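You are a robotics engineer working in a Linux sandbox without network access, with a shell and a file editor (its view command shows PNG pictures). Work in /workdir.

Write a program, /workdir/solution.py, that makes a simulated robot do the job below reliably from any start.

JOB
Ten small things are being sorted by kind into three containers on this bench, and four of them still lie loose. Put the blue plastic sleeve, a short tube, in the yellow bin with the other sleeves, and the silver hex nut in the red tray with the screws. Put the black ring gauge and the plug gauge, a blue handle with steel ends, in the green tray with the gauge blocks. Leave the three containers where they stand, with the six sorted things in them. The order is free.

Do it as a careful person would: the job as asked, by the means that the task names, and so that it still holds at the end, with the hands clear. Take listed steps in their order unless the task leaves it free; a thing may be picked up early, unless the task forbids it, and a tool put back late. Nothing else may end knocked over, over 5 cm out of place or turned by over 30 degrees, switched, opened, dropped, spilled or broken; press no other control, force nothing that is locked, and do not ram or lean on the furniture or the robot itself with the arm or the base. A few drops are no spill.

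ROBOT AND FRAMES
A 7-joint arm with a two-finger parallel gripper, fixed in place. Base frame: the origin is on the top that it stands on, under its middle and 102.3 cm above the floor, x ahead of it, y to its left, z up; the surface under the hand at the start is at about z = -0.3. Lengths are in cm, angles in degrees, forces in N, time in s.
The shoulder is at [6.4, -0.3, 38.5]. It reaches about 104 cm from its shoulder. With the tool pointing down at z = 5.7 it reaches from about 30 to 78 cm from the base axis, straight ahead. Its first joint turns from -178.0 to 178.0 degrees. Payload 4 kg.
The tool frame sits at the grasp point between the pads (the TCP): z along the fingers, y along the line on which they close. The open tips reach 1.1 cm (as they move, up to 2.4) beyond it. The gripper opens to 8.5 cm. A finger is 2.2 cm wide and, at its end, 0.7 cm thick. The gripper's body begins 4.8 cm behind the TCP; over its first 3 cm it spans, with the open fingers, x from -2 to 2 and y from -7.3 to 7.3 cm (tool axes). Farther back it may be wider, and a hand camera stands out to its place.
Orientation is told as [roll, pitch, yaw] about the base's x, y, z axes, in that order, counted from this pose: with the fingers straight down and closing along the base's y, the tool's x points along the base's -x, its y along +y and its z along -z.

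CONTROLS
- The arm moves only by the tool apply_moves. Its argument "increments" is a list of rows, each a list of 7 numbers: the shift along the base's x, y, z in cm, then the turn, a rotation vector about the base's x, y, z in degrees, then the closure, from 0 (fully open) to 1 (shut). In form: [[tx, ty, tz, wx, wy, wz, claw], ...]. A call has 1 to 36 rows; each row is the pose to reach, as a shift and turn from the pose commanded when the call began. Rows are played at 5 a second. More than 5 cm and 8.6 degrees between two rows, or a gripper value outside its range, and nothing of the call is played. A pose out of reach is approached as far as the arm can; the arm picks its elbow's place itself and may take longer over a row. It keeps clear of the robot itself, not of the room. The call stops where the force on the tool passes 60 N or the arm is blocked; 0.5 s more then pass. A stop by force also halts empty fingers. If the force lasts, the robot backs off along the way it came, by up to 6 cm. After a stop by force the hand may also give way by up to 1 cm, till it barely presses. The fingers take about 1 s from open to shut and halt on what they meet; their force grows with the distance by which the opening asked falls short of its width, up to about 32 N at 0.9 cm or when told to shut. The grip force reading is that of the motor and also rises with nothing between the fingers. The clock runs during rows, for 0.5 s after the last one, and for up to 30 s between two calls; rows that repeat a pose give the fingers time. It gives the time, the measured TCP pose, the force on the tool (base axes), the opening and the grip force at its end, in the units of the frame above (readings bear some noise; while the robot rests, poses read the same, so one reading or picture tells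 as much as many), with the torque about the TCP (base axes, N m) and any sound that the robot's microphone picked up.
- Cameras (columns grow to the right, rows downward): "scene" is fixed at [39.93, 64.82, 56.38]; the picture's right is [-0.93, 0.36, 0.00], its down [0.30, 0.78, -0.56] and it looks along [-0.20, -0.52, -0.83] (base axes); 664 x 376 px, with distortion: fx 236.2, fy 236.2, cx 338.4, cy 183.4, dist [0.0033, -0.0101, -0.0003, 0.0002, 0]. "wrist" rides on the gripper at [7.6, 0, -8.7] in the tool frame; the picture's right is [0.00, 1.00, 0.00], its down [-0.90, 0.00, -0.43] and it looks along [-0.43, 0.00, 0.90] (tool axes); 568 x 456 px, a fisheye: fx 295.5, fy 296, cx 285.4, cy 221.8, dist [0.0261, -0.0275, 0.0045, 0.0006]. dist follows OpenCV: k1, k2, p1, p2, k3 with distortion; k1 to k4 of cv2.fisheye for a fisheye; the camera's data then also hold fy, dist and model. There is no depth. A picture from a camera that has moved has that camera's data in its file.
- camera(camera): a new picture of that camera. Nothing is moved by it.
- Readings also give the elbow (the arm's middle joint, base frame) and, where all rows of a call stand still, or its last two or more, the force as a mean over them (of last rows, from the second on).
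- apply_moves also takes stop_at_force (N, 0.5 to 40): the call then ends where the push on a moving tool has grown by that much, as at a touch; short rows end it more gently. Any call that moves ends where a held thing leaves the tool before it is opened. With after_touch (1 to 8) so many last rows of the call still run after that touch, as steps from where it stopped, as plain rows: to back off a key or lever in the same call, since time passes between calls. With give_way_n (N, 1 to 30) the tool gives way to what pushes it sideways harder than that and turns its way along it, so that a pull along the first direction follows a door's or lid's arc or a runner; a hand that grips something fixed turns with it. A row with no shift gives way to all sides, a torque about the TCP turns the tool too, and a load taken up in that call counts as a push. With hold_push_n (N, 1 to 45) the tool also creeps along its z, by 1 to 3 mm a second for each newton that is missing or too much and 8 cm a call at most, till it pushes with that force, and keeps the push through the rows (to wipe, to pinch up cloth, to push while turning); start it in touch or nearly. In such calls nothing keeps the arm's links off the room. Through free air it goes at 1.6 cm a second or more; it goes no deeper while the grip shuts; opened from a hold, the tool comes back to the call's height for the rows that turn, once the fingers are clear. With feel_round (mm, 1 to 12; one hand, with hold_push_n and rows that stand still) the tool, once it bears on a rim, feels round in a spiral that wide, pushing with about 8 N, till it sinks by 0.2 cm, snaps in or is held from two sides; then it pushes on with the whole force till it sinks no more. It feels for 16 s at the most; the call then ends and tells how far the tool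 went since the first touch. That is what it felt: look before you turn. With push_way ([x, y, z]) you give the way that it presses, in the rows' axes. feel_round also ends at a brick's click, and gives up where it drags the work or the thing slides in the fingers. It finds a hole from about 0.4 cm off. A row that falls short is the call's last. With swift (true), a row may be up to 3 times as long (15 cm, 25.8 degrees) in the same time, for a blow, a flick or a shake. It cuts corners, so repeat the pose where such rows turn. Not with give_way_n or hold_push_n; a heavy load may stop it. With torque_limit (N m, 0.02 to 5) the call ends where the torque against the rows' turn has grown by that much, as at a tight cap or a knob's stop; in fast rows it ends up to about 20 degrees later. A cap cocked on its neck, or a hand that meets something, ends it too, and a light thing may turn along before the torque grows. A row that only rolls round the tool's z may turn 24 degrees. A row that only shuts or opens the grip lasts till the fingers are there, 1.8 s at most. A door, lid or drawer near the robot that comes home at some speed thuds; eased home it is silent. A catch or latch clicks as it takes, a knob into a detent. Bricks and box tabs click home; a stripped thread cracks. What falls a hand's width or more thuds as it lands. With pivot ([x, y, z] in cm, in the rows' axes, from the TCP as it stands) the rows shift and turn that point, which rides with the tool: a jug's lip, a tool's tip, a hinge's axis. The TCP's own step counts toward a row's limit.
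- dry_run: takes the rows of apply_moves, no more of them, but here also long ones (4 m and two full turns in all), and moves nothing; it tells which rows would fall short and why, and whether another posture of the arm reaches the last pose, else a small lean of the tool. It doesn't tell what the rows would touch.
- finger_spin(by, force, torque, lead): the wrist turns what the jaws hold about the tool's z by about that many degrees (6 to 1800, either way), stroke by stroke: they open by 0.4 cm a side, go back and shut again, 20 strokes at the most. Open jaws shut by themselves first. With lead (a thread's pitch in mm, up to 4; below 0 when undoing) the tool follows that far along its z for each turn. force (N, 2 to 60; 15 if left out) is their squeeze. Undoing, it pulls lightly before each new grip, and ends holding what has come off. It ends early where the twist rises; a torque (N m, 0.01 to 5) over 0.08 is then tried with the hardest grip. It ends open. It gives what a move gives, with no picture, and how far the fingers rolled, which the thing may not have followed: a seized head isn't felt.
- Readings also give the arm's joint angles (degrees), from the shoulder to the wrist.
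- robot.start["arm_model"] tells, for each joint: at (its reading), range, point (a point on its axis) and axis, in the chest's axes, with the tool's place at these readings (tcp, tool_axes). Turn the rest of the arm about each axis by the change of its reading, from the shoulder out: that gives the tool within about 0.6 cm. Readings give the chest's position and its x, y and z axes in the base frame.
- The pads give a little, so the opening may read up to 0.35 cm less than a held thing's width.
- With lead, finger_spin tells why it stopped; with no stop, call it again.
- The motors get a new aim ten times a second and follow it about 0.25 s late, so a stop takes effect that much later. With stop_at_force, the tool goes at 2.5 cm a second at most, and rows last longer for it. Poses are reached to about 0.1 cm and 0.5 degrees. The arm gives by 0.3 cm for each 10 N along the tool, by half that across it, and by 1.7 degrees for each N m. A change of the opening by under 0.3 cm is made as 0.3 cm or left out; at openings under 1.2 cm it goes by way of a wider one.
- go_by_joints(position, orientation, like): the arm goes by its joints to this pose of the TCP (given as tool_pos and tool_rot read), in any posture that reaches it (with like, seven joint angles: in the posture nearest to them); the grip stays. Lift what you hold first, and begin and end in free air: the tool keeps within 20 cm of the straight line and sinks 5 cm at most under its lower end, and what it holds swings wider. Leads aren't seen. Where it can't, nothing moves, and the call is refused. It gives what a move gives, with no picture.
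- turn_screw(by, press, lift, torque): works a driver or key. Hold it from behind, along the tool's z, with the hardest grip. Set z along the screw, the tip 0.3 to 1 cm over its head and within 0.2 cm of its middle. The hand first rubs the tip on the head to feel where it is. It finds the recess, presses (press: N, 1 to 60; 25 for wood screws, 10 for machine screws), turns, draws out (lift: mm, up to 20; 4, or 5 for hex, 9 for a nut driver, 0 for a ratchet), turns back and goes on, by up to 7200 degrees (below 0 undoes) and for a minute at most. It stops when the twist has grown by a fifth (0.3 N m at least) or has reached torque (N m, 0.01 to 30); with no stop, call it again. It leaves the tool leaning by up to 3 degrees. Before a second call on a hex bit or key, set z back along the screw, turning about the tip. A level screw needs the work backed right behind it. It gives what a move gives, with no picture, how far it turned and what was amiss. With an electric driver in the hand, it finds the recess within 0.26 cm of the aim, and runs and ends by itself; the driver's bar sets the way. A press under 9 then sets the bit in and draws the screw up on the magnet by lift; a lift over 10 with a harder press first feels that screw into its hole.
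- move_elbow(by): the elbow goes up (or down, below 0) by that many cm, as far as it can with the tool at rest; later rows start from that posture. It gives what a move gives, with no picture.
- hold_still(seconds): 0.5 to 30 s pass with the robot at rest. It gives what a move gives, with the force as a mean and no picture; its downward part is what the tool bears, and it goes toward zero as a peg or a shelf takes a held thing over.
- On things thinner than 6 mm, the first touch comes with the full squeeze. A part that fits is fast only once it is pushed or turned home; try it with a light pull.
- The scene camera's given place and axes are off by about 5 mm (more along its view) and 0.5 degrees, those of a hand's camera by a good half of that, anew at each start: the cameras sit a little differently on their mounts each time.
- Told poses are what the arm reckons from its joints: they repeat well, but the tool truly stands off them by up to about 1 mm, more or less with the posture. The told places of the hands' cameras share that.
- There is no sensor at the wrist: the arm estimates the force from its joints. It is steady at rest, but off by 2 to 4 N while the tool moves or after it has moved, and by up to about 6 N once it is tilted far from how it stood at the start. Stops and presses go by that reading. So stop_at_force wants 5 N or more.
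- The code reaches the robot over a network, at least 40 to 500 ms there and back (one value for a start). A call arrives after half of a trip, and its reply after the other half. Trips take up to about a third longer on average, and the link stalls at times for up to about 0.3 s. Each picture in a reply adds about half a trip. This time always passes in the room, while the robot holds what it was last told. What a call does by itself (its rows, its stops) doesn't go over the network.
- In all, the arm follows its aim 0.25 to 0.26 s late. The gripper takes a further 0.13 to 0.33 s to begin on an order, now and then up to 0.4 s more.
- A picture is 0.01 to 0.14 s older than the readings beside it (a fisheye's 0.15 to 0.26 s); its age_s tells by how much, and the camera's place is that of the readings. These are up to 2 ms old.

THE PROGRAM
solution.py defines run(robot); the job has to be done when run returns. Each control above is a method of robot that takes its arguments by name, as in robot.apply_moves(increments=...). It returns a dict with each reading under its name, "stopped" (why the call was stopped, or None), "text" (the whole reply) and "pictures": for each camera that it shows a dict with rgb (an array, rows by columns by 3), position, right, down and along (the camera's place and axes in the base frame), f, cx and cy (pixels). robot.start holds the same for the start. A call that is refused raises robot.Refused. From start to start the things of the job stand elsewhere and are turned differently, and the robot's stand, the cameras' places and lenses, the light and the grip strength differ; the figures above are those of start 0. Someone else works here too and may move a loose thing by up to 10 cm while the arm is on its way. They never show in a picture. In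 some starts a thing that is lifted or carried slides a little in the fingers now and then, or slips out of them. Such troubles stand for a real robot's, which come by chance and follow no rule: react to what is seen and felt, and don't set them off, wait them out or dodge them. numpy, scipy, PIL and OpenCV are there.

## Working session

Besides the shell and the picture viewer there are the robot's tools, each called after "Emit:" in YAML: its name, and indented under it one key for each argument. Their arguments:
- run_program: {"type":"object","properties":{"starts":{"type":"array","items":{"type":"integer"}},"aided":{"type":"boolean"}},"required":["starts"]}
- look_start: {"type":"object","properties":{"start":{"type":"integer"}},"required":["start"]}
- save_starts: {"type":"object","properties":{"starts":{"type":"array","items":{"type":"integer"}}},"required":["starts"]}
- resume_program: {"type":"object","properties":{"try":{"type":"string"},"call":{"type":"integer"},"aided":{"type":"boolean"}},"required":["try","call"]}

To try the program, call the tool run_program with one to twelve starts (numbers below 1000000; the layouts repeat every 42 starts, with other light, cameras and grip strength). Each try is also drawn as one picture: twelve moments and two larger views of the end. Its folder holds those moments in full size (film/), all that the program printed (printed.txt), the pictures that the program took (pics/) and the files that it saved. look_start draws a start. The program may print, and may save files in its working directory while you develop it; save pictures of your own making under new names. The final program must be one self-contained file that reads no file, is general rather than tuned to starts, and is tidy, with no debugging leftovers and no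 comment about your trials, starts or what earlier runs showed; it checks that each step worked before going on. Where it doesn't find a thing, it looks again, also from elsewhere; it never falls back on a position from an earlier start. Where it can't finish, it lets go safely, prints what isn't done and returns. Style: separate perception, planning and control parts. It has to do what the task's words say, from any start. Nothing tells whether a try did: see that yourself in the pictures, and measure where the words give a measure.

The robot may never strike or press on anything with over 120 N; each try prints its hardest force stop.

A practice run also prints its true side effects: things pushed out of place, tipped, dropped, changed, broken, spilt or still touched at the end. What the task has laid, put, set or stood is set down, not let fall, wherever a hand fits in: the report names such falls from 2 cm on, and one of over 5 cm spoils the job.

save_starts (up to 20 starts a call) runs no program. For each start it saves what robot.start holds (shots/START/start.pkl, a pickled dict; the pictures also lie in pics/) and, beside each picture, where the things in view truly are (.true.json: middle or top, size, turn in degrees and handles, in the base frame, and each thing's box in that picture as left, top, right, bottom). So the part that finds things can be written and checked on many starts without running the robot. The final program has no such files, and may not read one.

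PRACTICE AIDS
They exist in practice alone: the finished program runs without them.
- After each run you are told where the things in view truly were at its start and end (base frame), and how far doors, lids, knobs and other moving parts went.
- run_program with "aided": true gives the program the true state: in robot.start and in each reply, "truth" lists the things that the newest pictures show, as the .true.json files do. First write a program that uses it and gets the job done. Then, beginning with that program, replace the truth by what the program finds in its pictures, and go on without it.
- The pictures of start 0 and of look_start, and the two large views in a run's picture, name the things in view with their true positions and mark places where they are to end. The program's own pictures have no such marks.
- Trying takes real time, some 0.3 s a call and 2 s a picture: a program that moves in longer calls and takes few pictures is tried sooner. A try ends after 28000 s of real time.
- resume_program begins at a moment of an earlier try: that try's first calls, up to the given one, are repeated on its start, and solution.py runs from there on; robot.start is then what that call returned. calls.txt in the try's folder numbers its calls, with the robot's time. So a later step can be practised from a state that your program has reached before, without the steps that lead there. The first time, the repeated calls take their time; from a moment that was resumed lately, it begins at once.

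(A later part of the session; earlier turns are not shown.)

```bash
cd /workdir; ls; ls dev; wc -l dev/p*.py; cat dev/build.sh; cat dev/p0_common.py
```

```text
dev
pics
runs
shots
solution.py
start0
R.pkl
aided.py
base.py
build.sh
cam.py
cls.py
cst.py
dbg.py
ds.py
ev.py
geo.py
m1.png
m2.png
m3.png
mont.py
o1.txt
o2.txt
offplan.py
old
p0_common.py
p1_perception.py
p2_planning.py
p3_control.py
p4_job.py
sc.py
sheet.py
sm.py
t1.py
t2.py
t2r.py
t2v.py
t3.py
t4.py
t5.py
t6.py
t7.py
tr.py
  248 dev/p0_common.py
  506 dev/p1_perception.py
  536 dev/p2_planning.py
  171 dev/p3_control.py
  250 dev/p4_job.py
 1711 total
cd /workdir/dev
if [ "$1" = final ]; then cat p0_common.py p1_perception.py p2_planning.py p3_control.py p4_job.py | grep -v '#DBG' > ../solution.py
else cat p0_common.py dbg.py p1_perception.py p2_planning.py p3_control.py p4_job.py > ../solution.py; fi
python -m pyflakes ../solution.py 2>/dev/null; python -c "import ast;ast.parse(open('/workdir/solution.py').read())"; wc -l ../solution.py
"""Sorts four loose parts into the containers that hold their kind.

Lengths are in cm and angles in radians, in the robot's base frame, unless a
name says otherwise. The file's parts are geometry, the models of the robot and
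of the things, perception, planning, control and the job itself.
"""
import contextlib
import functools
import heapq
import itertools
from collections import namedtuple
from dataclasses import dataclass, field, replace

import cv2
import numpy as np
from scipy import ndimage
from scipy.spatial import ConvexHull
from scipy.spatial.transform import Rotation

# =============================================================================
# Geometry
# =============================================================================

DEG = np.pi / 180
UP = np.array([0.0, 0.0, 1.0])

Pose = namedtuple("Pose", "position axes")
# An upright block with rounded corners; all obstacles are made of these.
Solid = namedtuple("Solid", "x y yaw half_x half_y rounding bottom top")


def turn(axis, angle):
    """Rotation matrices about the axis "x", "y" or "z", for one angle or many."""
    unit = np.eye(3)["xyz".index(axis)]
    return Rotation.from_rotvec(np.multiply.outer(angle, unit)).as_matrix()


def wrap(angle, period=2 * np.pi):
    return (angle + period / 2) % period - period / 2


def combinations(*values):
    """All combinations of the given values, as one flat array for each."""
    return [column.ravel() for column in np.meshgrid(*values, indexing="ij")]


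def place_points(points, positions, axes):
    """Tool-frame points at many poses: poses by points by 3."""
    return positions[:, None] + points[:, :3] @ axes.transpose(0, 2, 1)


def distance_to_solids(solids, points):
    x, y, z = (np.ascontiguousarray(points[..., k], np.float32) for k in range(3))
    nearest = np.full(x.shape, 99, np.float32)
    for solid in solids:
        solid = Solid(*map(float, solid))
        cos, sin = float(np.cos(solid.yaw)), float(np.sin(solid.yaw))
        dx, dy = x - solid.x, y - solid.y
        along = np.abs(cos * dx + sin * dy) - (solid.half_x - solid.rounding)
        across = np.abs(cos * dy - sin * dx) - (solid.half_y - solid.rounding)
        level = corner_distance(along, across) - solid.rounding
        nearest = np.minimum(nearest, corner_distance(level, np.maximum(z - solid.top, solid.bottom - z)))
    return nearest


def corner_distance(a, b):
    """The signed distance to a square corner, from those to its two faces."""
    return np.sqrt(np.maximum(a, 0) ** 2 + np.maximum(b, 0) ** 2) + np.minimum(np.maximum(a, b), 0)


# =============================================================================
# The robot's shape
# =============================================================================

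FULL_OPENING = 8.5
PAD_HALF_WIDTH, PAD_THICKNESS, PAD_LENGTH = 1.1, 0.7, 3.7
# The robot's own stand: its plate, its foot, the arm's column and the post.
STAND = [Solid(1.0, 4.2, 0, 10.7, 17.5, 0, 6.5, 10.2), Solid(0, 0, 0, 11.0, 11.0, 11.0, -2.0, 7.0),
         Solid(6.0, 0, 0, 5.0, 5.0, 5.0, 10.0, 30.0), Solid(6.0, 0, 0, 7.0, 7.0, 7.0, 28.0, 44.0),
         Solid(-6.5, 17.0, 0, 4.0, 4.0, 4.0, 10.0, 120.0)]


def tip_reach(opening):
    """How far the finger tips reach beyond the TCP; they swing forward as they shut."""
    return np.sqrt(5.75 ** 2 - (opening / 2 - 0.55) ** 2) - 3.3


def tip_drop(axes, opening):
    """How far the lowest corner of the finger tips lies below the TCP."""
    slope = axes[..., 2, :]
    return (np.abs(slope[..., 0]) * PAD_HALF_WIDTH - slope[..., 2] * tip_reach(opening)
            + np.abs(slope[..., 1]) * (opening / 2 + PAD_THICKNESS))


def finger_spheres(opening):
    """The ends of the fingers, as rows of x, y, z and radius in the tool frame."""
    side, tip = opening / 2, tip_reach(opening)
    one = [(x, side + 0.35, tip - back, 0.38) for x in (-0.8, 0, 0.8) for back in (0.3, 1.0)]
    one += [(x, side + 0.65, tip - back, 0.7) for x in (-0.5, 0.5) for back in (1.7, 2.7)]
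    return np.vstack([one, np.multiply(one, [1, -1, 1, 1])])


def body_spheres(opening):
    """The rest of the hand: linkage, palm, wrist and cameras."""
    side, tip = opening / 2, tip_reach(opening)
    knuckle = np.array([side + 2.2, tip - 4.9])
    crank = np.array([5.2 + 0.1 * opening, -6.9 - 0.27 * opening])
    one = [(0, side + 1.3, tip - 3.4, 1.2), (0, 2.0, -8.7, 2.8), (6.0, 3.0, -15.3, 2.2)]
    one += [(0, *(knuckle + share * (crank - knuckle)), 1.5) for share in (0, 0.33, 0.67, 1)]
    one += [(x, side + 0.9, tip - 4.7, 1.0) for x in (-1.2, 1.2)]
    one += [(x, side / 2 + 1.1, tip / 2 - 6.4, 1.1) for x in (-1.1, 1.1)]
    middle = [(8.3, 0, -10.2, 2.5), (6.0, 0, -15.3, 2.2)]
    middle += [(0, 0, z, 4.2) for z in np.arange(-11.5, -26, -2.5)]
    return np.vstack([one, np.multiply(one, [1, -1, 1, 1]), middle])


def hand_spheres(opening):
    return np.vstack([body_spheres(opening), finger_spheres(opening)])


# =============================================================================
# The things of the job
# =============================================================================

# "bevel" is the length and the height of what is cut off the top at a container's front end.
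ContainerKind = namedtuple("ContainerKind", "colour length width height wall floor bevel contents_height")
CONTAINERS = {
    "yellow bin": ContainerKind("yellow", 23.0, 14.0, 8.5, 0.5, 0.4, (5.2, 3.9), 5.4),
    "red tray": ContainerKind("red", 20.0, 16.0, 2.4, 0.6, 0.5, (0.0, 0.0), 4.5),
    "green tray": ContainerKind("green", 24.0, 16.0, 2.4, 0.6, 0.5, (0.0, 0.0), 1.5),
}

# Each part is a prism: "length" runs along its axis, and "sides" is 0 where it is round.
PartKind = namedtuple("PartKind", "home colour diameter length bore sides")
PARTS = {
    "sleeve": PartKind("yellow bin", "blue", 3.8, 5.3, 3.0, 0),
    "hex nut": PartKind("red tray", "grey", 3.05, 1.5, 1.7, 6),
    "plug gauge": PartKind("green tray", "blue", 2.2, 12.4, 0.0, 6),
    "ring gauge": PartKind("green tray", "grey", 5.9, 2.0, 2.6, 0),
}
PLUG_HANDLE_LENGTH = 7.0
PLUG_END_DIAMETER = 1.4

# The spray bottle on the bench: the room it takes, and its yellow body as heights and half widths.
BOTTLE = Solid(0, 0, 0, 6.1, 3.2, 2.5, -1.0, 27.5)
BOTTLE_BODY = [(0.3, 5.2, 2.8), (11.5, 5.2, 2.7), (19.0, 1.5, 1.4)]


@dataclass
class Container:
    name: str
    foot: np.ndarray  # the middle of its underside
    yaw: float        # the heading of its length
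    load: list = field(default_factory=list)  # solids for what is in it, in its own frame

    @property
    def kind(self):
        return CONTAINERS[self.name]

    @property
    def floor_z(self):
        return self.foot[2] + self.kind.floor

    @property
    def contents(self):
        solids = []
        for solid in self.load:
            x, y, bottom = self.to_base([solid.x, solid.y, solid.bottom])
            solids.append(solid._replace(x=x, y=y, yaw=self.yaw + solid.yaw, bottom=bottom, top=self.foot[2] + solid.top))
        return solids

    def to_base(self, local):
        return self.foot + np.asarray(local, float) @ turn("z", self.yaw).T

    def depth_inside(self, points):
        """How far points lie within the walls, seen from above (below 0: not within)."""
        local = np.abs((points - self.foot) @ turn("z", self.yaw))
        kind = self.kind
        return np.minimum(kind.length / 2 - local[..., 0], kind.width / 2 - local[..., 1]) - kind.wall

    def note_taken(self, point):
        x, y, z = (point - self.foot) @ turn("z", self.yaw)
        self.load.append(Solid(x, y, 0, 1.0, 1.0, 1.0, z, z + self.kind.contents_height))

    def block(self):
        x, y, z = self.foot
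        return Solid(x, y, self.yaw, self.kind.length / 2, self.kind.width / 2, 0, z, z + self.kind.height)

    def walls(self):
        kind = self.kind
        a, b, t = kind.length / 2, kind.width / 2, kind.wall / 2
        walls = [(a - t, 0, t, b), (t - a, 0, t, b), (0, b - t, a, t), (0, t - b, a, t)]
        return [Solid(*self.to_base([x, y, 0])[:2], self.yaw, half_x, half_y, 0,
                      self.foot[2], self.foot[2] + kind.height) for x, y, half_x, half_y in walls]

    def solids(self):
        return self.walls() + self.contents


@dataclass
class Part:
    name: str
    foot: np.ndarray  # the point under its middle on what it rests on
    yaw: float        # lying: the heading of its axis; upright: that of a corner
    lying: bool       # whether its axis is level

    @property
    def kind(self):
        return PARTS[self.name]

    @property
    def height(self):
        if not self.lying:
            return self.kind.length
        return self.kind.diameter * (np.cos(30 * DEG) if self.name == "plug gauge" else 1)

    @property
    def radius(self):
        return self.kind.diameter / 2

    @property
    def middle(self):
        return self.foot + UP * self.height / 2

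    def solids(self):
        x, y, z = self.foot
        radius, half, top = self.radius, self.kind.length / 2, z + self.height
        if not self.lying:
            return [Solid(x, y, 0, radius, radius, radius, z, top)]
        if self.name != "plug gauge":
            return [Solid(x, y, self.yaw, half, radius, 0, z, top)]
        end = PLUG_END_DIAMETER / 2
        return [Solid(x, y, self.yaw, PLUG_HANDLE_LENGTH / 2, radius, 0, z, top),
                Solid(x, y, self.yaw, half, end, 0, z, self.middle[2] + end)]

    def spheres(self):
        """Spheres that fill the part, as rows of x, y, z and radius."""
        radius = min(self.radius, self.height / 2 + 0.15)
        if self.lying:
            half = max(self.kind.length / 2 - radius / 2, 0)
            offsets = np.outer(np.linspace(-half, half, 9), turn("z", self.yaw)[:, 0])
        elif self.height > 2 * self.radius:
            offsets = np.outer([-1, 0, 1], UP * (self.height / 2 - 0.8 * radius))
        else:
            offsets = turn("z", np.arange(12) * 30 * DEG)[:, :, 0] * (self.radius - 0.85 * radius)
        return np.column_stack([self.middle + offsets, np.full(len(offsets), radius)])
```

```bash
cd /workdir; sed -n 1,420p dev/p1_perception.py
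```

```text
# =============================================================================
# Perception
# =============================================================================

WORK_RADIUS = 120.0
AROUND = np.array([[1, 0, 0], [-1, 0, 0], [0, 1, 0], [0, -1, 0]])


def colour_masks(rgb):
    """Which pixels have each of the colours that the things of the job have."""
    hue, saturation, value = cv2.split(cv2.cvtColor(cv2.GaussianBlur(rgb, (0, 0), 0.7), cv2.COLOR_RGB2HSV))
    chroma = saturation * value

    def hues(middle, spread):
        return np.abs(wrap(hue - middle, 360)) < spread

    vivid = {"yellow": hues(47, 13) & (saturation + 1.6 * chroma > 1.05),
             "red": hues(0, 17) & (saturation > 0.2) & (chroma > 0.1),
             "green": hues(135, 45) & (saturation > 0.2) & (chroma > 0.06),
             "blue": hues(218, 20) & (saturation > 0.22) & (chroma > 0.09)}
    # In the yellow light within the bin, the sides of a blue thing look dark and colourless.
    warm = vivid["yellow"] | vivid["red"]
    shaded = ndimage.binary_fill_holes(warm | vivid["blue"]) & ~warm & (value < 0.55)
    vivid["blue"] = ndimage.binary_propagation(vivid["blue"], mask=vivid["blue"] | shaded)
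    masks = {name: ndimage.binary_fill_holes(mask) for name, mask in vivid.items()}
    return {**masks, "grey": (saturation < 0.25) | (value < 0.22)}


def edge_field(lab, blur):
    """Edges as vectors: their angle is twice the gradient's, their length from 0 (none) to 1 (stark)."""
    smooth = cv2.GaussianBlur(lab, (0, 0), blur)
    dx, dy = (cv2.Scharr(smooth, -1, *order, scale=np.hypot(blur, 1.0) / 32) for order in ((1, 0), (0, 1)))
    doubled = np.dstack([(dx * dx - dy * dy).sum(axis=2), (2 * dx * dy).sum(axis=2)])
    slope = np.sqrt(np.linalg.norm(doubled, axis=2, keepdims=True)) + 1e-6
    return doubled / (slope * (slope + 4.0))


def sample(image, pixels):
    """An image's values at a table of pixel places; 0 outside it."""
    return cv2.remap(np.asarray(image, np.float32), np.asarray(pixels, np.float32), None, cv2.INTER_LINEAR)


def sight_blocked(camera, points, solids, margin):
    """Whether solids stand between a camera and points."""
    blocked = np.zeros(points.shape[:-1], bool)
    for share in np.linspace(0.1, 0.95, 20) ** 2:
        blocked |= distance_to_solids(solids, points + share * (camera - points)) < margin
    return blocked


def level_grid(middle, half_x, half_y, step):
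    """Points in rows (y) and columns (x) on the level plane through a middle point."""
    x, y = np.meshgrid(np.arange(-half_x, half_x + step / 2, step), np.arange(-half_y, half_y + step / 2, step))
    return middle + np.dstack([x, y, np.zeros_like(x)])


def blobs_as_solids(mask, grid, least_cells, margin, bottom, top):
    """A rounded block around each blob of a mask over a level grid."""
    labels, count = ndimage.label(ndimage.binary_dilation(mask, iterations=2))
    solids = []
    for label in range(1, count + 1):
        points = grid[mask & (labels == label)]
        if len(points) >= least_cells:
            (x, y), size, angle = cv2.minAreaRect(np.float32(points[:, :2]))
            half_x, half_y = np.array(size) / 2 + margin
            solids.append(Solid(x, y, angle * DEG, half_x, half_y, min(0.7 * min(half_x, half_y), 2.5), bottom, top))
    return solids


class Picture:
    """A camera's picture, with its geometry, its colours and edges, and what the robot hides in it."""

    def __init__(self, data, robot_spheres):
        self.position = np.array(data["position"], float)
        self.axes = np.column_stack([data["right"], data["down"], data["along"]])
        self.focal = np.array([data["f"], data["fy"]], np.float32)
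        self.centre = np.array([data["cx"], data["cy"]], np.float32)
        self.distortion = [float(value) for value in data["dist"]]
        self.from_hand = data["model"] == "fisheye"
        rgb = np.asarray(data["rgb"], np.float32) / 255
        self.lab = cv2.cvtColor(rgb, cv2.COLOR_RGB2Lab)
        self.colours = colour_masks(rgb)
        self.size = rgb.shape[1::-1]
        self.sparse_rays = self.rays(np.dstack(np.meshgrid(*(np.arange(1.5, side, 4) for side in self.size))))
        self.usable = self.unhidden(robot_spheres)
        self.layers = {}

    def project(self, points):
        x, y, z = np.moveaxis(np.float32((points - self.position) @ self.axes), -1, 0)
        if self.from_hand:
            aside = np.hypot(x, y) + 1e-6
            angle = np.minimum(np.arctan2(aside, z), 1.5)
            scale = angle * np.polyval(np.float32([*self.distortion[::-1], 1]), angle ** 2) / aside
            return np.stack([x * scale, y * scale], axis=-1) * self.focal + self.centre
        k1, k2, p1, p2, k3 = self.distortion
        depth = np.maximum(z, np.hypot(x, y) / 2.2 + 1e-6)
        x, y = x / depth, y / depth
        square = x * x + y * y
        scale = 1 + square * (k1 + square * (k2 + square * k3)) + 2 * (p1 * y + p2 * x)
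        return np.stack([x * scale + p2 * square, y * scale + p1 * square], axis=-1) * self.focal + self.centre

    def rays(self, pixels):
        undistort = cv2.fisheye.undistortPoints if self.from_hand else cv2.undistortPoints
        flat = np.float64((pixels - self.centre) / self.focal).reshape(-1, 1, 2)
        flat = undistort(flat, np.eye(3), np.array(self.distortion))[:, 0]
        rays = np.column_stack([flat, np.ones(len(flat))]) @ self.axes.T
        return (rays / np.linalg.norm(rays, axis=1, keepdims=True)).reshape(*pixels.shape[:-1], 3)

    def at_height(self, rays, z):
        """Where rays come down to a height; far away for those that don't."""
        return self.position + rays * (z - self.position[2]) / np.minimum(rays[..., 2:], -0.02)

    def pixel_size(self, points):
        return np.linalg.norm(points - self.position, axis=-1) / self.focal[0]

    def slant(self, point):
        """How far from straight down the camera looks at a point."""
        offset = self.position - point
        return np.arctan2(np.linalg.norm(offset[:2]), offset[2])

    def unhidden(self, spheres):
        """A mask of the pixels within the lens's circle that see past the robot."""
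        offsets = spheres[:, :3] - self.position
        grazing = np.sum(offsets ** 2, axis=1) - (1.2 * spheres[:, 3] + 0.25) ** 2
        apart = grazing > 16.0  # the others stand for the camera's own housing
        hidden = (self.sparse_rays @ offsets[apart].T > np.sqrt(grazing[apart])).any(axis=2)
        hidden |= self.sparse_rays @ self.axes[:, 2] < np.cos(62 * DEG)
        return cv2.resize(np.float32(~hidden), self.size) * self.clear_of(STAND, 0.8)

    def clear_of(self, solids, margin):
        """A mask of the pixels that see past some solids."""
        blocked = sight_blocked(self.position, self.at_height(self.sparse_rays, -1.0), solids, margin)
        return cv2.resize(np.float32(~blocked), self.size)

    def shows(self, points, mask=True):
        """Whether points fall within a mask, or the whole picture, and aren't behind the robot."""
        columns, rows = np.moveaxis(self.project(points), -1, 0)
        return ndimage.map_coordinates(self.usable * mask, [rows, columns], order=0) > 0.5

    def layer(self, name, blur):
        """The edge field or a colour's mask, blurred by so many pixels."""
        if (name, blur) not in self.layers:
            self.layers[name, blur] = (edge_field(self.lab, blur) if name == "edges" else
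                                       cv2.GaussianBlur(np.float32(self.colours[name]), (0, 0), blur))
        return self.layers[name, blur]

    def edge_support(self, starts, ends, blur):
        """How well the picture's edges run along short lines, given by the pixels of their ends."""
        dx, dy = np.moveaxis(ends - starts, -1, 0)
        edges = sample(self.layer("edges", blur), (starts + ends) / 2)
        return (edges[..., 0] * (dy * dy - dx * dx) - edges[..., 1] * 2 * dx * dy) / (dx * dx + dy * dy + 1e-9)


def hand_camera_error(picture, tool, opening):
    """How far the hand camera sits off its told place, in the tool frame, judged by the pads' edges."""
    side, tip, front = opening / 2, tip_reach(opening), PAD_HALF_WIDTH
    rubber, back, root = side + 0.17, side + 0.75, tip - PAD_LENGTH
    lines = [[(front, rubber, tip), (front, rubber, root), (front, back, root), (front, back, tip),
              (front, side, tip), (-front, side, tip), (-front, side, tip - 2)]] * np.array([[[1, 1, 1]], [[1, -1, 1]]])
    marks = np.linspace(lines[:, :-1], lines[:, 1:], 7)
    error = np.zeros(3)
    for step, count, blur in ((0.1, 8, 1.4), (0.03, 4, 0.7)):
        errors = error + np.column_stack(combinations(*[np.arange(-count, count + 1) * step] * 3))
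        starts, ends = (picture.project(tool.position + (points.reshape(-1, 3) - errors[:, None]) @ tool.axes.T)
                        for points in (marks[:-1], marks[1:]))
        error = errors[picture.edge_support(starts, ends, blur).mean(axis=1).argmax()]
    return error


class Outline:
    """The edges of a convex thing, in short pieces, for matching against pictures."""

    def __init__(self, corners, spacing, colour, symmetry, holes=(), least_slant=0.0):
        """symmetry is the least turn that leaves the thing as it was; holes are (polygon, normal) on its faces."""
        self.colour, self.symmetry, self.least_slant = colour, symmetry, least_slant
        self.size = np.linalg.norm(corners[:, :2], axis=1).max()
        hull = ConvexHull(corners)
        edges = [(a, b, normal, normal) for polygon, normal in holes for a, b in zip(polygon, np.roll(polygon, 1, 0))]
        for face, k in np.ndindex(hull.neighbors.shape):
            other = hull.neighbors[face, k]
            left, right = hull.equations[[face, other], :3]
            a, b = corners[np.delete(hull.simplices[face], k)]
            if other > face and left @ right < 0.999:
                edges.append((a, b, left, right) if np.cross(left, right) @ (b - a) > 0 else (b, a, left, right))
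        pieces = []
        for a, b, left, right in edges:
            ends = np.linspace(a, b, max(round(np.linalg.norm(b - a) / spacing), 1) + 1)
            pieces += [(start, end, left, right) for start, end in zip(ends, ends[1:])]
        self.pieces = np.array(pieces).transpose(1, 0, 2)
        bend = np.sum(self.pieces[2] * self.pieces[3], axis=1)
        self.crisp = (bend < 0.85) | (bend > 0.999)  # the others only show as the rim of a round face

    def agreement(self, picture, feet, yaws, slack):
        """For each pose: how well the picture bears it out (up to 1), and the share of the outline in view."""
        starts, ends, left, right = self.pieces[:, None] @ turn("z", yaws).transpose(0, 2, 1)
        sight = picture.position - feet[:, None] - starts
        sees_left, sees_right = (np.einsum("npk,npk->np", normal, sight) > 0 for normal in (left, right))
        starts, ends = picture.project(starts + feet[:, None]), picture.project(ends + feet[:, None])
        pixels, lengths = (starts + ends) / 2, np.linalg.norm(ends - starts, axis=2) + 1e-6
        dx, dy = np.moveaxis(ends - starts, 2, 0) / lengths
        outward = np.dstack([-dy, dx]) * np.where(sees_left, 1, -1)[..., None]
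        usable = sample(picture.usable, pixels)
        rim = lengths * (sees_left != sees_right)
        shown = np.maximum(rim, lengths * (sees_left & self.crisp))

        def mean(values, weights):
            counted = np.maximum((weights * usable).sum(axis=1), 0.7 * weights.sum(axis=1))
            return (values * weights * usable).sum(axis=1) / counted

        blur = 0.7 * 2 ** np.clip(np.round(np.log2(slack / picture.pixel_size(feet[0]))), 0, 4)
        lined_up = mean(picture.edge_support(starts, ends, blur), shown)
        inside, outside = (mean(sample(picture.layer(self.colour, blur), pixels + side * (blur + 1) * outward), rim)
                           for side in (-1, 1))
        if self.colour == "grey":  # so is glare on the bench: only the edges tell
            score = lined_up * np.minimum(0.5 + 1.5 * inside, 1.4)
        else:
            score = 0.4 * lined_up + 0.75 * (inside - outside)
        return score, (shown * usable).sum(axis=1) / shown.sum(axis=1)

    def fit(self, pictures, foot, spread):
        """The foot, yaw and score of the best match within about so far of a guess."""
        yaw, step = 0.0, spread / 3
        count = int(np.ceil(self.symmetry / min(1.5 * step / self.size, 20 * DEG)))
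        shifts, turns = np.arange(-3, 4) * step, np.linspace(0, self.symmetry, max(count, 1), endpoint=False)
        while True:
            x, y, swing = combinations(shifts, shifts, turns)
            feet = foot + np.column_stack([x, y, np.zeros_like(x)])
            scores, shares = np.transpose([self.agreement(picture, feet, yaw + swing, max(step, 0.1))
                                           for picture in pictures], (1, 0, 2))
            weights = (shares.mean(axis=1) + 1e-6) / [picture.pixel_size(foot) ** 2 for picture in pictures]
            score = np.average(scores, axis=0, weights=weights)
            foot, yaw = feet[score.argmax()], yaw + swing[score.argmax()]
            if step < 0.07 or score.max() < 0.12:
                return foot, yaw, score.max()
            step /= 2.2
            shifts = np.arange(-2, 3) * step
            turns = 1.5 * shifts / self.size if self.symmetry else [0]


@functools.cache
def container_outline(name):
    kind = CONTAINERS[name]
    back, front, (cut_length, cut_height) = -kind.length / 2, kind.length / 2, kind.bevel
    profile = {(back, 0), (front, 0), (front, kind.height - cut_height), (front - cut_length, kind.height),
               (back, kind.height)}
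    corners = np.array([(x, side * kind.width / 2, z) for x, z in profile for side in (-1, 1)])
    return Outline(corners, 2.0, kind.colour, 2 * np.pi if cut_length else np.pi)


@functools.cache
def bottle_outline():
    """The outline of the bottle's body, which its head hides from straight above."""
    spokes = turn("z", np.arange(20) * 18 * DEG)[:, :, 0]
    oval = np.sign(spokes) * np.abs(spokes) ** 0.75
    corners = np.vstack([oval * [half_x, half_y, 0] + UP * z for z, half_x, half_y in BOTTLE_BODY])
    return Outline(corners, 2.0, "yellow", np.pi, least_slant=17 * DEG)


@functools.cache
def part_outline(name, lying):
    """The outline of a part; of the plug gauge, that of its handle."""
    kind, part = PARTS[name], Part(name, np.zeros(3), 0.0, lying)
    frame = np.roll(np.eye(3), 1, axis=0) if lying else np.eye(3)
    spokes = turn("z", np.linspace(0, 2 * np.pi, kind.sides or 20, endpoint=False))[:, :, 0] @ frame.T
    length = PLUG_HANDLE_LENGTH if name == "plug gauge" else kind.length
    faces = [(part.middle + normal * length / 2, normal) for normal in (frame[:, 2], -frame[:, 2])]
    corners = np.vstack([middle + spokes * part.radius for middle, _ in faces])
    holes = [(middle + spokes * kind.bore / 2, normal) for middle, normal in faces if kind.bore]
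    symmetry = np.pi if lying else 2 * np.pi / kind.sides if kind.sides else 0
    return Outline(corners, max(length / 4, 0.5), kind.colour, symmetry, holes)


def blob_places(picture, colour, z, least_area):
    """Where the blobs of a colour would lie at a height."""
    count, _, stats, middles = cv2.connectedComponentsWithStats(np.uint8(picture.colours[colour] * picture.usable))
    places = picture.at_height(picture.rays(np.nan_to_num(middles)), z)
    areas = stats[:, cv2.CC_STAT_AREA] * picture.pixel_size(places) ** 2
    return [places[k] for k in range(1, count) if areas[k] > least_area and stats[k, cv2.CC_STAT_AREA] > 15]


def round_places(picture, radii, z, most):
    """Where, at a height, edges run most nearly around circles of the given radii."""
    step, reach = 0.25, min(1.8 * (picture.position[2] - z), 75.0)
    ahead = picture.axes[:, 2] * [1, 1, 0] * reach / 2
    grid = level_grid([*picture.position[:2], z] + ahead, reach, reach, step)
    pixels = picture.project(grid)
    edges = edge_field(sample(picture.lab, pixels), 0.6) * cv2.erode(sample(picture.usable, pixels), None)[..., None]
    x, y, _ = np.moveaxis(level_grid(np.zeros(3), 3.5, 3.5, step), 2, 0)
    weights = sum(np.exp(-((np.hypot(x, y) - radius) / 0.25) ** 2) for radius in radii)
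    response = sum(cv2.filter2D(edges[..., k], -1, weights * wave(2 * np.arctan2(y, x)) / weights.sum())
                   for k, wave in enumerate((np.cos, np.sin)))
    peaks = (response == cv2.dilate(response, np.ones((11, 11)))) & (response > 0.1)
    return list(grid[peaks][np.argsort(-response[peaks])[:most]])


def matches(outline, pictures, guesses, bench_z, least_score):
    """The feet and yaws of the good fits near some guesses, best first, each from the nearest pictures of it."""
    fits = []
    for guess in guesses:
        showing = [picture for picture in pictures if picture.slant(guess) >= outline.least_slant
                   and picture.shows(guess + 0.5 * outline.size * AROUND).sum() > 1]
        showing.sort(key=lambda picture: picture.pixel_size(guess))
        done = any(np.linalg.norm((foot - guess)[:2]) < 0.3 * outline.size for foot, _, _ in fits)
        if showing and not done and np.linalg.norm(guess) < WORK_RADIUS:
            fits.append(outline.fit(showing[:4], np.array([*guess[:2], bench_z]), 0.65 * outline.size))
    log('   match', outline.colour, [(f[0][:2].round(1).tolist(), round(float(f[2]), 2)) for f in fits])  #DBG
    found = []
    for foot, yaw, score in sorted(fits, key=lambda fit: -fit[2]):
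        if score > least_score and all(np.linalg.norm(foot - better) > 1.5 * outline.size for better, _ in found):
            found.append((foot, yaw))
    return found


def find_container(name, pictures, bench_z, known):
    """The container that best fits the pictures, starting from the newest one and from what is known."""
    kind = CONTAINERS[name]
    guesses = blob_places(pictures[-1], kind.colour, bench_z + kind.height / 2, 50) + ([known.foot] if known else [])
    found = matches(container_outline(name), pictures, guesses, bench_z, 0.48)
    return Container(name, *found[0]) if found else None


def find_bottles(pictures, bench_z, known, containers):
    """Solids for whatever looks like the spray bottle."""
    guesses = [np.array([bottle.x, bottle.y, bench_z + 10]) for bottle in known]
    guesses += [place for place in blob_places(pictures[-1], "yellow", bench_z + 10, 25)
                if all(container.depth_inside(place) < -4 for container in containers)]
    return [BOTTLE._replace(x=foot[0], y=foot[1], yaw=yaw)
            for foot, yaw in matches(bottle_outline(), pictures, guesses, bench_z, 0.33)
            if all(container.depth_inside(foot) < -4 for container in containers)]


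def find_again(part, picture):
    """A part as a close picture shows it, or None if it isn't about where it was; as it was if it is hidden."""
    outline = part_outline(part.name, part.lying)
    _, share = outline.agreement(picture, part.foot[None], [part.yaw], 0.1)
    if share[0] < 0.5:
        log('   again hidden', share)  #DBG
        return part
    foot, yaw, score = outline.fit([picture], part.foot, 1.0)
    turned = part.lying and abs(wrap(yaw - part.yaw, np.pi)) > 7 * DEG
    log('   again', share.round(2), round(score, 2), (foot - part.foot).round(2), round(wrap(yaw - part.yaw, np.pi) / DEG))  #DBG
    if score < 0.4 or turned or np.linalg.norm(foot - part.foot) > 0.9:
        return None
    return replace(part, foot=foot)


def find_load(container, picture):
    """Blocks around whatever breaks the evenness of a container's floor, and around what can't be seen of it."""
    kind = container.kind
    local = level_grid(UP * kind.floor, kind.length / 2 - 1.8, kind.width / 2 - 1.8, 0.2)
    floor = container.to_base(local)
    starkness = np.linalg.norm(sample(picture.layer("edges", 0.7), picture.project(floor)), axis=2)
    shown = picture.shows(floor)
    taken = shown & (starkness > 0.5) & ~sight_blocked(picture.position, floor, container.walls(), 1.2)
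    return [solid for mask in (taken, ~shown)
            for solid in blobs_as_solids(mask, local, 40, 0.0, kind.floor, kind.floor + kind.contents_height)]


def find_tall_things(pictures, bench_z, explained):
    """Blocks over the spots where some picture shows a coloured thing standing and none shows it bare."""
    grid = level_grid(UP * bench_z, WORK_RADIUS, WORK_RADIUS, 1.0)
    possible, witnesses = np.ones(grid.shape[:2], bool), np.zeros(grid.shape[:2], int)
    for picture in pictures:
        vivid = np.any([mask for name, mask in picture.colours.items() if name != "grey"], axis=0)
        vivid = ndimage.binary_dilation(vivid, iterations=3 if picture.from_hand else 7)
        probes = grid[possible][:, None] + np.outer([1.5, 4.0, 7.0, 10.0], UP)
        shown = picture.shows(probes, picture.clear_of(explained, 2.0)) & (picture.pixel_size(probes) < 0.45)
        coloured = picture.shows(probes, vivid) & shown
        witnesses[possible] += coloured.sum(axis=1) > 2
        possible[possible] = (coloured | ~shown).all(axis=1)
    return blobs_as_solids(possible & (witnesses > 1), grid, 15, 1.5, bench_z, BOTTLE.top)


Sighting = namedtuple("Sighting", "part certainty pixel_size")


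class Scene:
    """What is known of the bench and the things on it."""

    SHARP = 0.2  # the coarsest size of a pixel at which a part isn't missed

    def __init__(self):
        self.bench_z = 0.0
        self.survey = []
        self.containers = {}
        self.bottles = []
        self.tall_things = []
        self.sightings = []

    # ---- learning from pictures ----

    def add_to_survey(self, picture):
        self.survey.append(picture)
        self.fit_fixtures()
        self.notice_parts(picture)

    def fit_fixtures(self):
        found = {name: find_container(name, self.survey, self.bench_z, self.containers.get(name))
                 for name in CONTAINERS}
        self.containers = {name: container for name, container in found.items() if container}
        for container in self.containers.values():
            steepest = min(self.survey, key=lambda picture: picture.slant(container.foot) + (not picture.from_hand))
            container.load = find_load(container, steepest)
        self.bottles = find_bottles(self.survey, self.bench_z, self.bottles, self.containers.values())
        explained = [container.block() for container in self.containers.values()] + self.bottles
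        self.tall_things = find_tall_things(self.survey, self.bench_z, explained)

    def set_bench_height(self, z):
        self.bench_z = z
        self.fit_fixtures()
        self.sightings = [old._replace(part=replace(old.part, foot=self.resting_point(old.part.foot)))
                          for old in self.sightings]

    def follow_container(self, name, picture):
        known = self.containers[name]
        found = find_container(name, [picture], self.bench_z, known)
        if found:
            known.foot, known.yaw = found.foot, known.yaw + wrap(found.yaw - known.yaw, np.pi)

    def notice_parts(self, picture):
```

```bash
cd /workdir; sed -n 420,520p dev/p1_perception.py; cat dev/p3_control.py
```

```text
    def notice_parts(self, picture):
        """Replaces the sightings whose places a picture shows well enough by those that it gives."""
        def superseded(old):
            return (picture.pixel_size(old.part.foot) < max(1.1 * old.pixel_size, 0.14)
                    and self.in_plain_view(picture, old.part.spheres()[:, :3], old.part.name).all())

        self.sightings = [old for old in self.sightings if not superseded(old)]
        for place in blob_places(picture, "blue", self.bench_z + 1.8, 4.0):
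            self.weigh(picture, place, ["sleeve", "plug gauge"], 3.0)
        for name in ("ring gauge", "hex nut"):
            kind = PARTS[name]
            radii = np.array([kind.diameter, kind.bore]) * (0.46 if kind.sides else 0.5)
            for place in round_places(picture, radii, self.bench_z + kind.length, 7):
                self.weigh(picture, place, [name], 1.5)

    def weigh(self, picture, place, names, spread):
        """Notes the part that best explains a picture at a place, unless it is something else that lies there."""
        if np.linalg.norm(place) > WORK_RADIUS:
            return
        options = []
        for name, fallen in itertools.product(names, (False, True)):
            if name == "plug gauge" and fallen:
                continue
            lying, grey = fallen or name == "plug gauge", PARTS[name].colour == "grey"
            foot, yaw, score = part_outline(name, lying).fit([picture], self.resting_point(place), spread)
            part = Part(name, foot, yaw, lying)
            if score > 0.5 and grey:
                others = self.clutter + self.part_solids(name) + sum((c.contents for c in self.containers.values()), [])
                score -= 0.3 * sight_blocked(picture.position, part.middle[None], others, 0.3)[0]
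            options.append((score - fallen * (0.22 if grey else 0.05), part))
        score, part = max(options, key=lambda option: option[0])
        if score > 0.52:
            log('   saw', part.name, part.foot.round(2), round(part.yaw / DEG), 'lying' * part.lying, round(score, 2), 'px', picture.pixel_size(part.foot).round(2))  #DBG
            self.sightings.append(Sighting(part, score - picture.pixel_size(part.foot), picture.pixel_size(part.foot)))

    def forget(self, name, near=None):
        self.sightings = [old for old in self.sightings if old.part.name != name
                          or (near is not None and np.linalg.norm(old.part.foot - near) > 4.0)]

    def expect(self, part):
        """Takes a part to lie where it was put, till a picture tells."""
        self.forget(part.name)
        self.sightings.append(Sighting(part, 0.0, self.SHARP))

    # ---- questions ----

    @property
    def clutter(self):
        return self.tall_things + self.bottles

    @property
    def best_sightings(self):
        return {sighting.part.name: sighting for sighting in sorted(self.sightings, key=lambda one: one.certainty)}

    @property
    def parts(self):
        return {name: sighting.part for name, sighting in self.best_sightings.items()}

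    def part_solids(self, ignore=None):
        return [solid for part in self.parts.values() if part.name != ignore for solid in part.solids()]

    def solids(self, ignore=None):
        return self.clutter + self.part_solids(ignore) + sum((c.solids() for c in self.containers.values()), [])

    def resting_point(self, point):
        floors = [container.floor_z for container in self.containers.values() if container.depth_inside(point) > 0]
        return np.array([point[0], point[1], max(floors, default=self.bench_z)])

    def in_plain_view(self, picture, points, ignore=None):
        around = points[:, None] + 2.0 * AROUND
        return picture.shows(around).all(axis=1) & ~sight_blocked(picture.position, points, self.solids(ignore), 1.0)

    def beyond_known_bench(self, points):
        """How far points lie outside the span of all that is known to stand on the bench."""
        hull = cv2.convexHull(np.float32([(solid.x, solid.y) for solid in STAND + self.solids()]))
        return np.array([-cv2.pointPolygonTest(hull, (float(x), float(y)), True) for x, y, _ in points])

    def is_sorted(self, part):
        spheres = part.spheres()
        return np.all(self.containers[part.kind.home].depth_inside(spheres[:, :3]) > spheres[:, 3] - 0.6)

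    def more_to_come(self, part):
        """Whether another part still needs room in the same container."""
        return any(other.name != part.name and other.kind.home == part.kind.home and not self.is_sorted(other)
                   for other in self.parts.values())




# =============================================================================
# Control
# =============================================================================

ZERO_AXES = np.diag([-1.0, 1.0, -1.0])  # the tool's axes at roll, pitch and yaw 0


class StepFailed(Exception):
    """A step didn't do what it should; the message says how."""


class Arm:
    """Moves the robot and keeps its latest readings."""

    MOST_ROWS = 36
    TOUCH_FORCE = 7.0
    SQUEEZE = 1.4  # how far under a part's width the fingers are asked to shut

    def __init__(self, robot, kinematics):
        self.robot = robot
        self.kinematics = kinematics
        self.reading = robot.start
        self.opening = FULL_OPENING  # as last asked

    @property
    def pose(self):
        turned = Rotation.from_euler("xyz", self.reading["tool_rot"], degrees=True).as_matrix()
        return Pose(np.array(self.reading["tool_pos"], float), turned @ ZERO_AXES)

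    @property
    def width(self):
        return self.reading["width"]

    @property
    def holds_something(self):
        return self.width > self.opening + 0.4

    @property
    def wrist_flipped(self):
        return abs(self.reading["joint angles"][4]) > 110 and self.reading["joint angles"][5] < 0

    def spheres(self):
        """The arm and the hand as they stand, as rows of x, y, z and radius."""
        position, axes = self.pose
        hand = hand_spheres(self.width)
        hand[:, :3] = position + hand[:, :3] @ axes.T
        joints = np.array([self.kinematics.shoulder, self.reading["elbow"], self.kinematics.wrist(position, axes)])
        links = np.linspace(joints[:-1], joints[1:], 10).reshape(-1, 3)
        return np.vstack([hand, np.column_stack([links, np.full(len(links), Planner.LINK_RADIUS)])])

    def command(self, control, **arguments):
        try:
            self.reading = control(**arguments)
        except self.robot.Refused as refusal:
            raise StepFailed(f"a move was refused: {refusal}") from refusal

    def play(self, steps, **options):
        """Runs (pose, opening) steps, one a row. Returns why they were stopped, or None."""
        for first in range(0, len(steps), self.MOST_ROWS):
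            origin = self.pose
            rows = []
            for pose, self.opening in steps[first:first + self.MOST_ROWS]:
                turned = Rotation.from_matrix(pose.axes @ origin.axes.T).as_rotvec(degrees=True)
                closure = np.clip(1 - self.opening / FULL_OPENING, 0, 1)
                rows.append([float(value) for value in (*(pose.position - origin.position), *turned, closure)])
            self.command(self.robot.apply_moves, increments=rows, **options)
            dbg_move(self, rows, steps[first:first + self.MOST_ROWS], options)  #DBG
            if self.reading["stopped"]:
                return self.reading["stopped"]
        return None

    def follow(self, path, stride):
        """Runs along finely spaced poses, a stride a row, and more slowly at corners and ends."""
        for positions, axes in self.stretches(path):
            moves = np.diff(positions, axis=0)
            slow = [0, len(moves)] + [k + 1 for k in range(len(moves) - 1)
                                      if np.linalg.norm(moves[k + 1] - moves[k]) > 0.6]
            steps, last = [], 0
            for k in range(1, len(positions)):
                ahead = min(k + 1, len(moves))
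                if (min(abs(k - corner) for corner in slow) <= 1
                        or np.linalg.norm(positions[ahead] - positions[last]) > stride
                        or Rotation.from_matrix(axes[ahead] @ axes[last].T).magnitude() > 8 * DEG):
                    steps.append((Pose(positions[k], axes[k]), self.opening))
                    last = k
            stopped = self.play(steps)
            if stopped:
                raise StepFailed(f"the move was stopped: {stopped}")
            if np.linalg.norm(self.pose.position - positions[-1]) > 1.0:
                raise StepFailed("the arm fell short of its aim")
            self.raise_elbow()

    def stretches(self, path):
        """Cuts a path wherever, low over the bench, the hand has turned enough to make the elbow drift."""
        positions, axes = path
        turns = np.linalg.norm(np.diff(self.kinematics.to_states(positions, axes)[:, [3, 5]], axis=0), axis=1)
        drift = np.cumsum(turns * (self.kinematics.wrist(positions, axes)[1:, 2] < SAFE_HEIGHT + 8))
        cuts = [0, *(np.flatnonzero(np.diff(drift // (30 * DEG))[:-3]) + 1), len(turns)]
        return [Pose(positions[first:last + 1], axes[first:last + 1]) for first, last in zip(cuts, cuts[1:])]

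    def slide(self, goal, stride, guarded=False):
        """A short straight move; a guarded one ends at a touch. Returns why it stopped, or None."""
        start = self.pose.position
        count = max(int(np.ceil(np.linalg.norm(goal.position - start) / stride)), 1)
        steps = [(Pose(position, goal.axes), self.opening)
                 for position in np.linspace(start, goal.position, count + 1)[1:]]
        return self.play(steps, **({"stop_at_force": self.TOUCH_FORCE} if guarded else {}))

    def shift(self, by, stride, guarded=False):
        return self.slide(Pose(self.pose.position + by, self.pose.axes), stride, guarded)

    def set_opening(self, opening):
        if abs(opening - self.opening) > 0.05:
            self.play([(self.pose, opening)] * 2)

    def grip(self, grasp):
        """Shuts the fingers in stages, with the hand following so that their tips keep their height."""
        steps, pose = [], grasp.pose_at(grasp.opening)
        for opening in np.linspace(grasp.opening, grasp.width + Planner.LAST_GAP, 4)[1:]:
            following = grasp.pose_at(opening)
            if np.linalg.norm(following.position - pose.position) > 0.03:
                steps += [(pose, opening), (following, opening), (following, opening)]
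                pose = following
        self.play(steps + [(pose, grasp.width - self.SQUEEZE)] * 3)

    def raise_elbow(self):
        """Brings a drifted elbow back up to where the planner takes it to be."""
        highest = self.kinematics.elbow(self.kinematics.wrist(*self.pose))
        if np.linalg.norm(highest - self.reading["elbow"]) > self.kinematics.ELBOW_SWAY + 1:
            before = self.reading["elbow"]  #DBG
            self.command(self.robot.move_elbow, by=float(highest[2] - self.reading["elbow"][2] + 5))
            log('   elbow', highest.round(1), before, self.reading['elbow'], self.reading['t'], self.reading['joint angles'], self.reading['tool_pos'])  #DBG

    def unwind(self):
        """Rolls the hand on the spot till its last joint is about in the middle of its range."""
        position, axes = self.pose
        rolls = np.linspace(0, self.reading["joint angles"][6] * DEG, 13)[1:]
        stopped = self.play([(Pose(position, axes @ turn("z", roll)), self.opening) for roll in rolls])
        if stopped:
            raise StepFailed(f"the move was stopped: {stopped}")
        self.raise_elbow()

    def unflip_wrist(self):
        """Takes the plain posture again; the hand has to be in free air, nearly in line with the forearm."""
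        like = list(self.reading["joint angles"])
        like[4:] = 0.0, -like[5], 0.0
        self.command(self.robot.go_by_joints, position=list(self.reading["tool_pos"]),
                     orientation=list(self.reading["tool_rot"]), like=like)
        log('   unflip', self.reading['joint angles'])  #DBG


class Cameras:
    """Takes pictures, with the hand camera's place corrected."""

    def __init__(self, robot, arm):
        self.robot, self.arm = robot, arm
        first = Picture(robot.start["pictures"]["wrist"], arm.spheres())
        self.error = hand_camera_error(first, arm.pose, arm.width)
        self.mount = (first.position - arm.pose.position) @ arm.pose.axes + self.error

    def take(self, camera):
        reply = self.robot.camera(camera=camera)
        dbg_picture(self.arm, camera, reply)  #DBG
        data = dict(reply["pictures"][camera])
        if camera == "wrist":
            data["position"] = data["position"] + self.arm.pose.axes @ self.error
        return Picture(data, self.arm.spheres())
```

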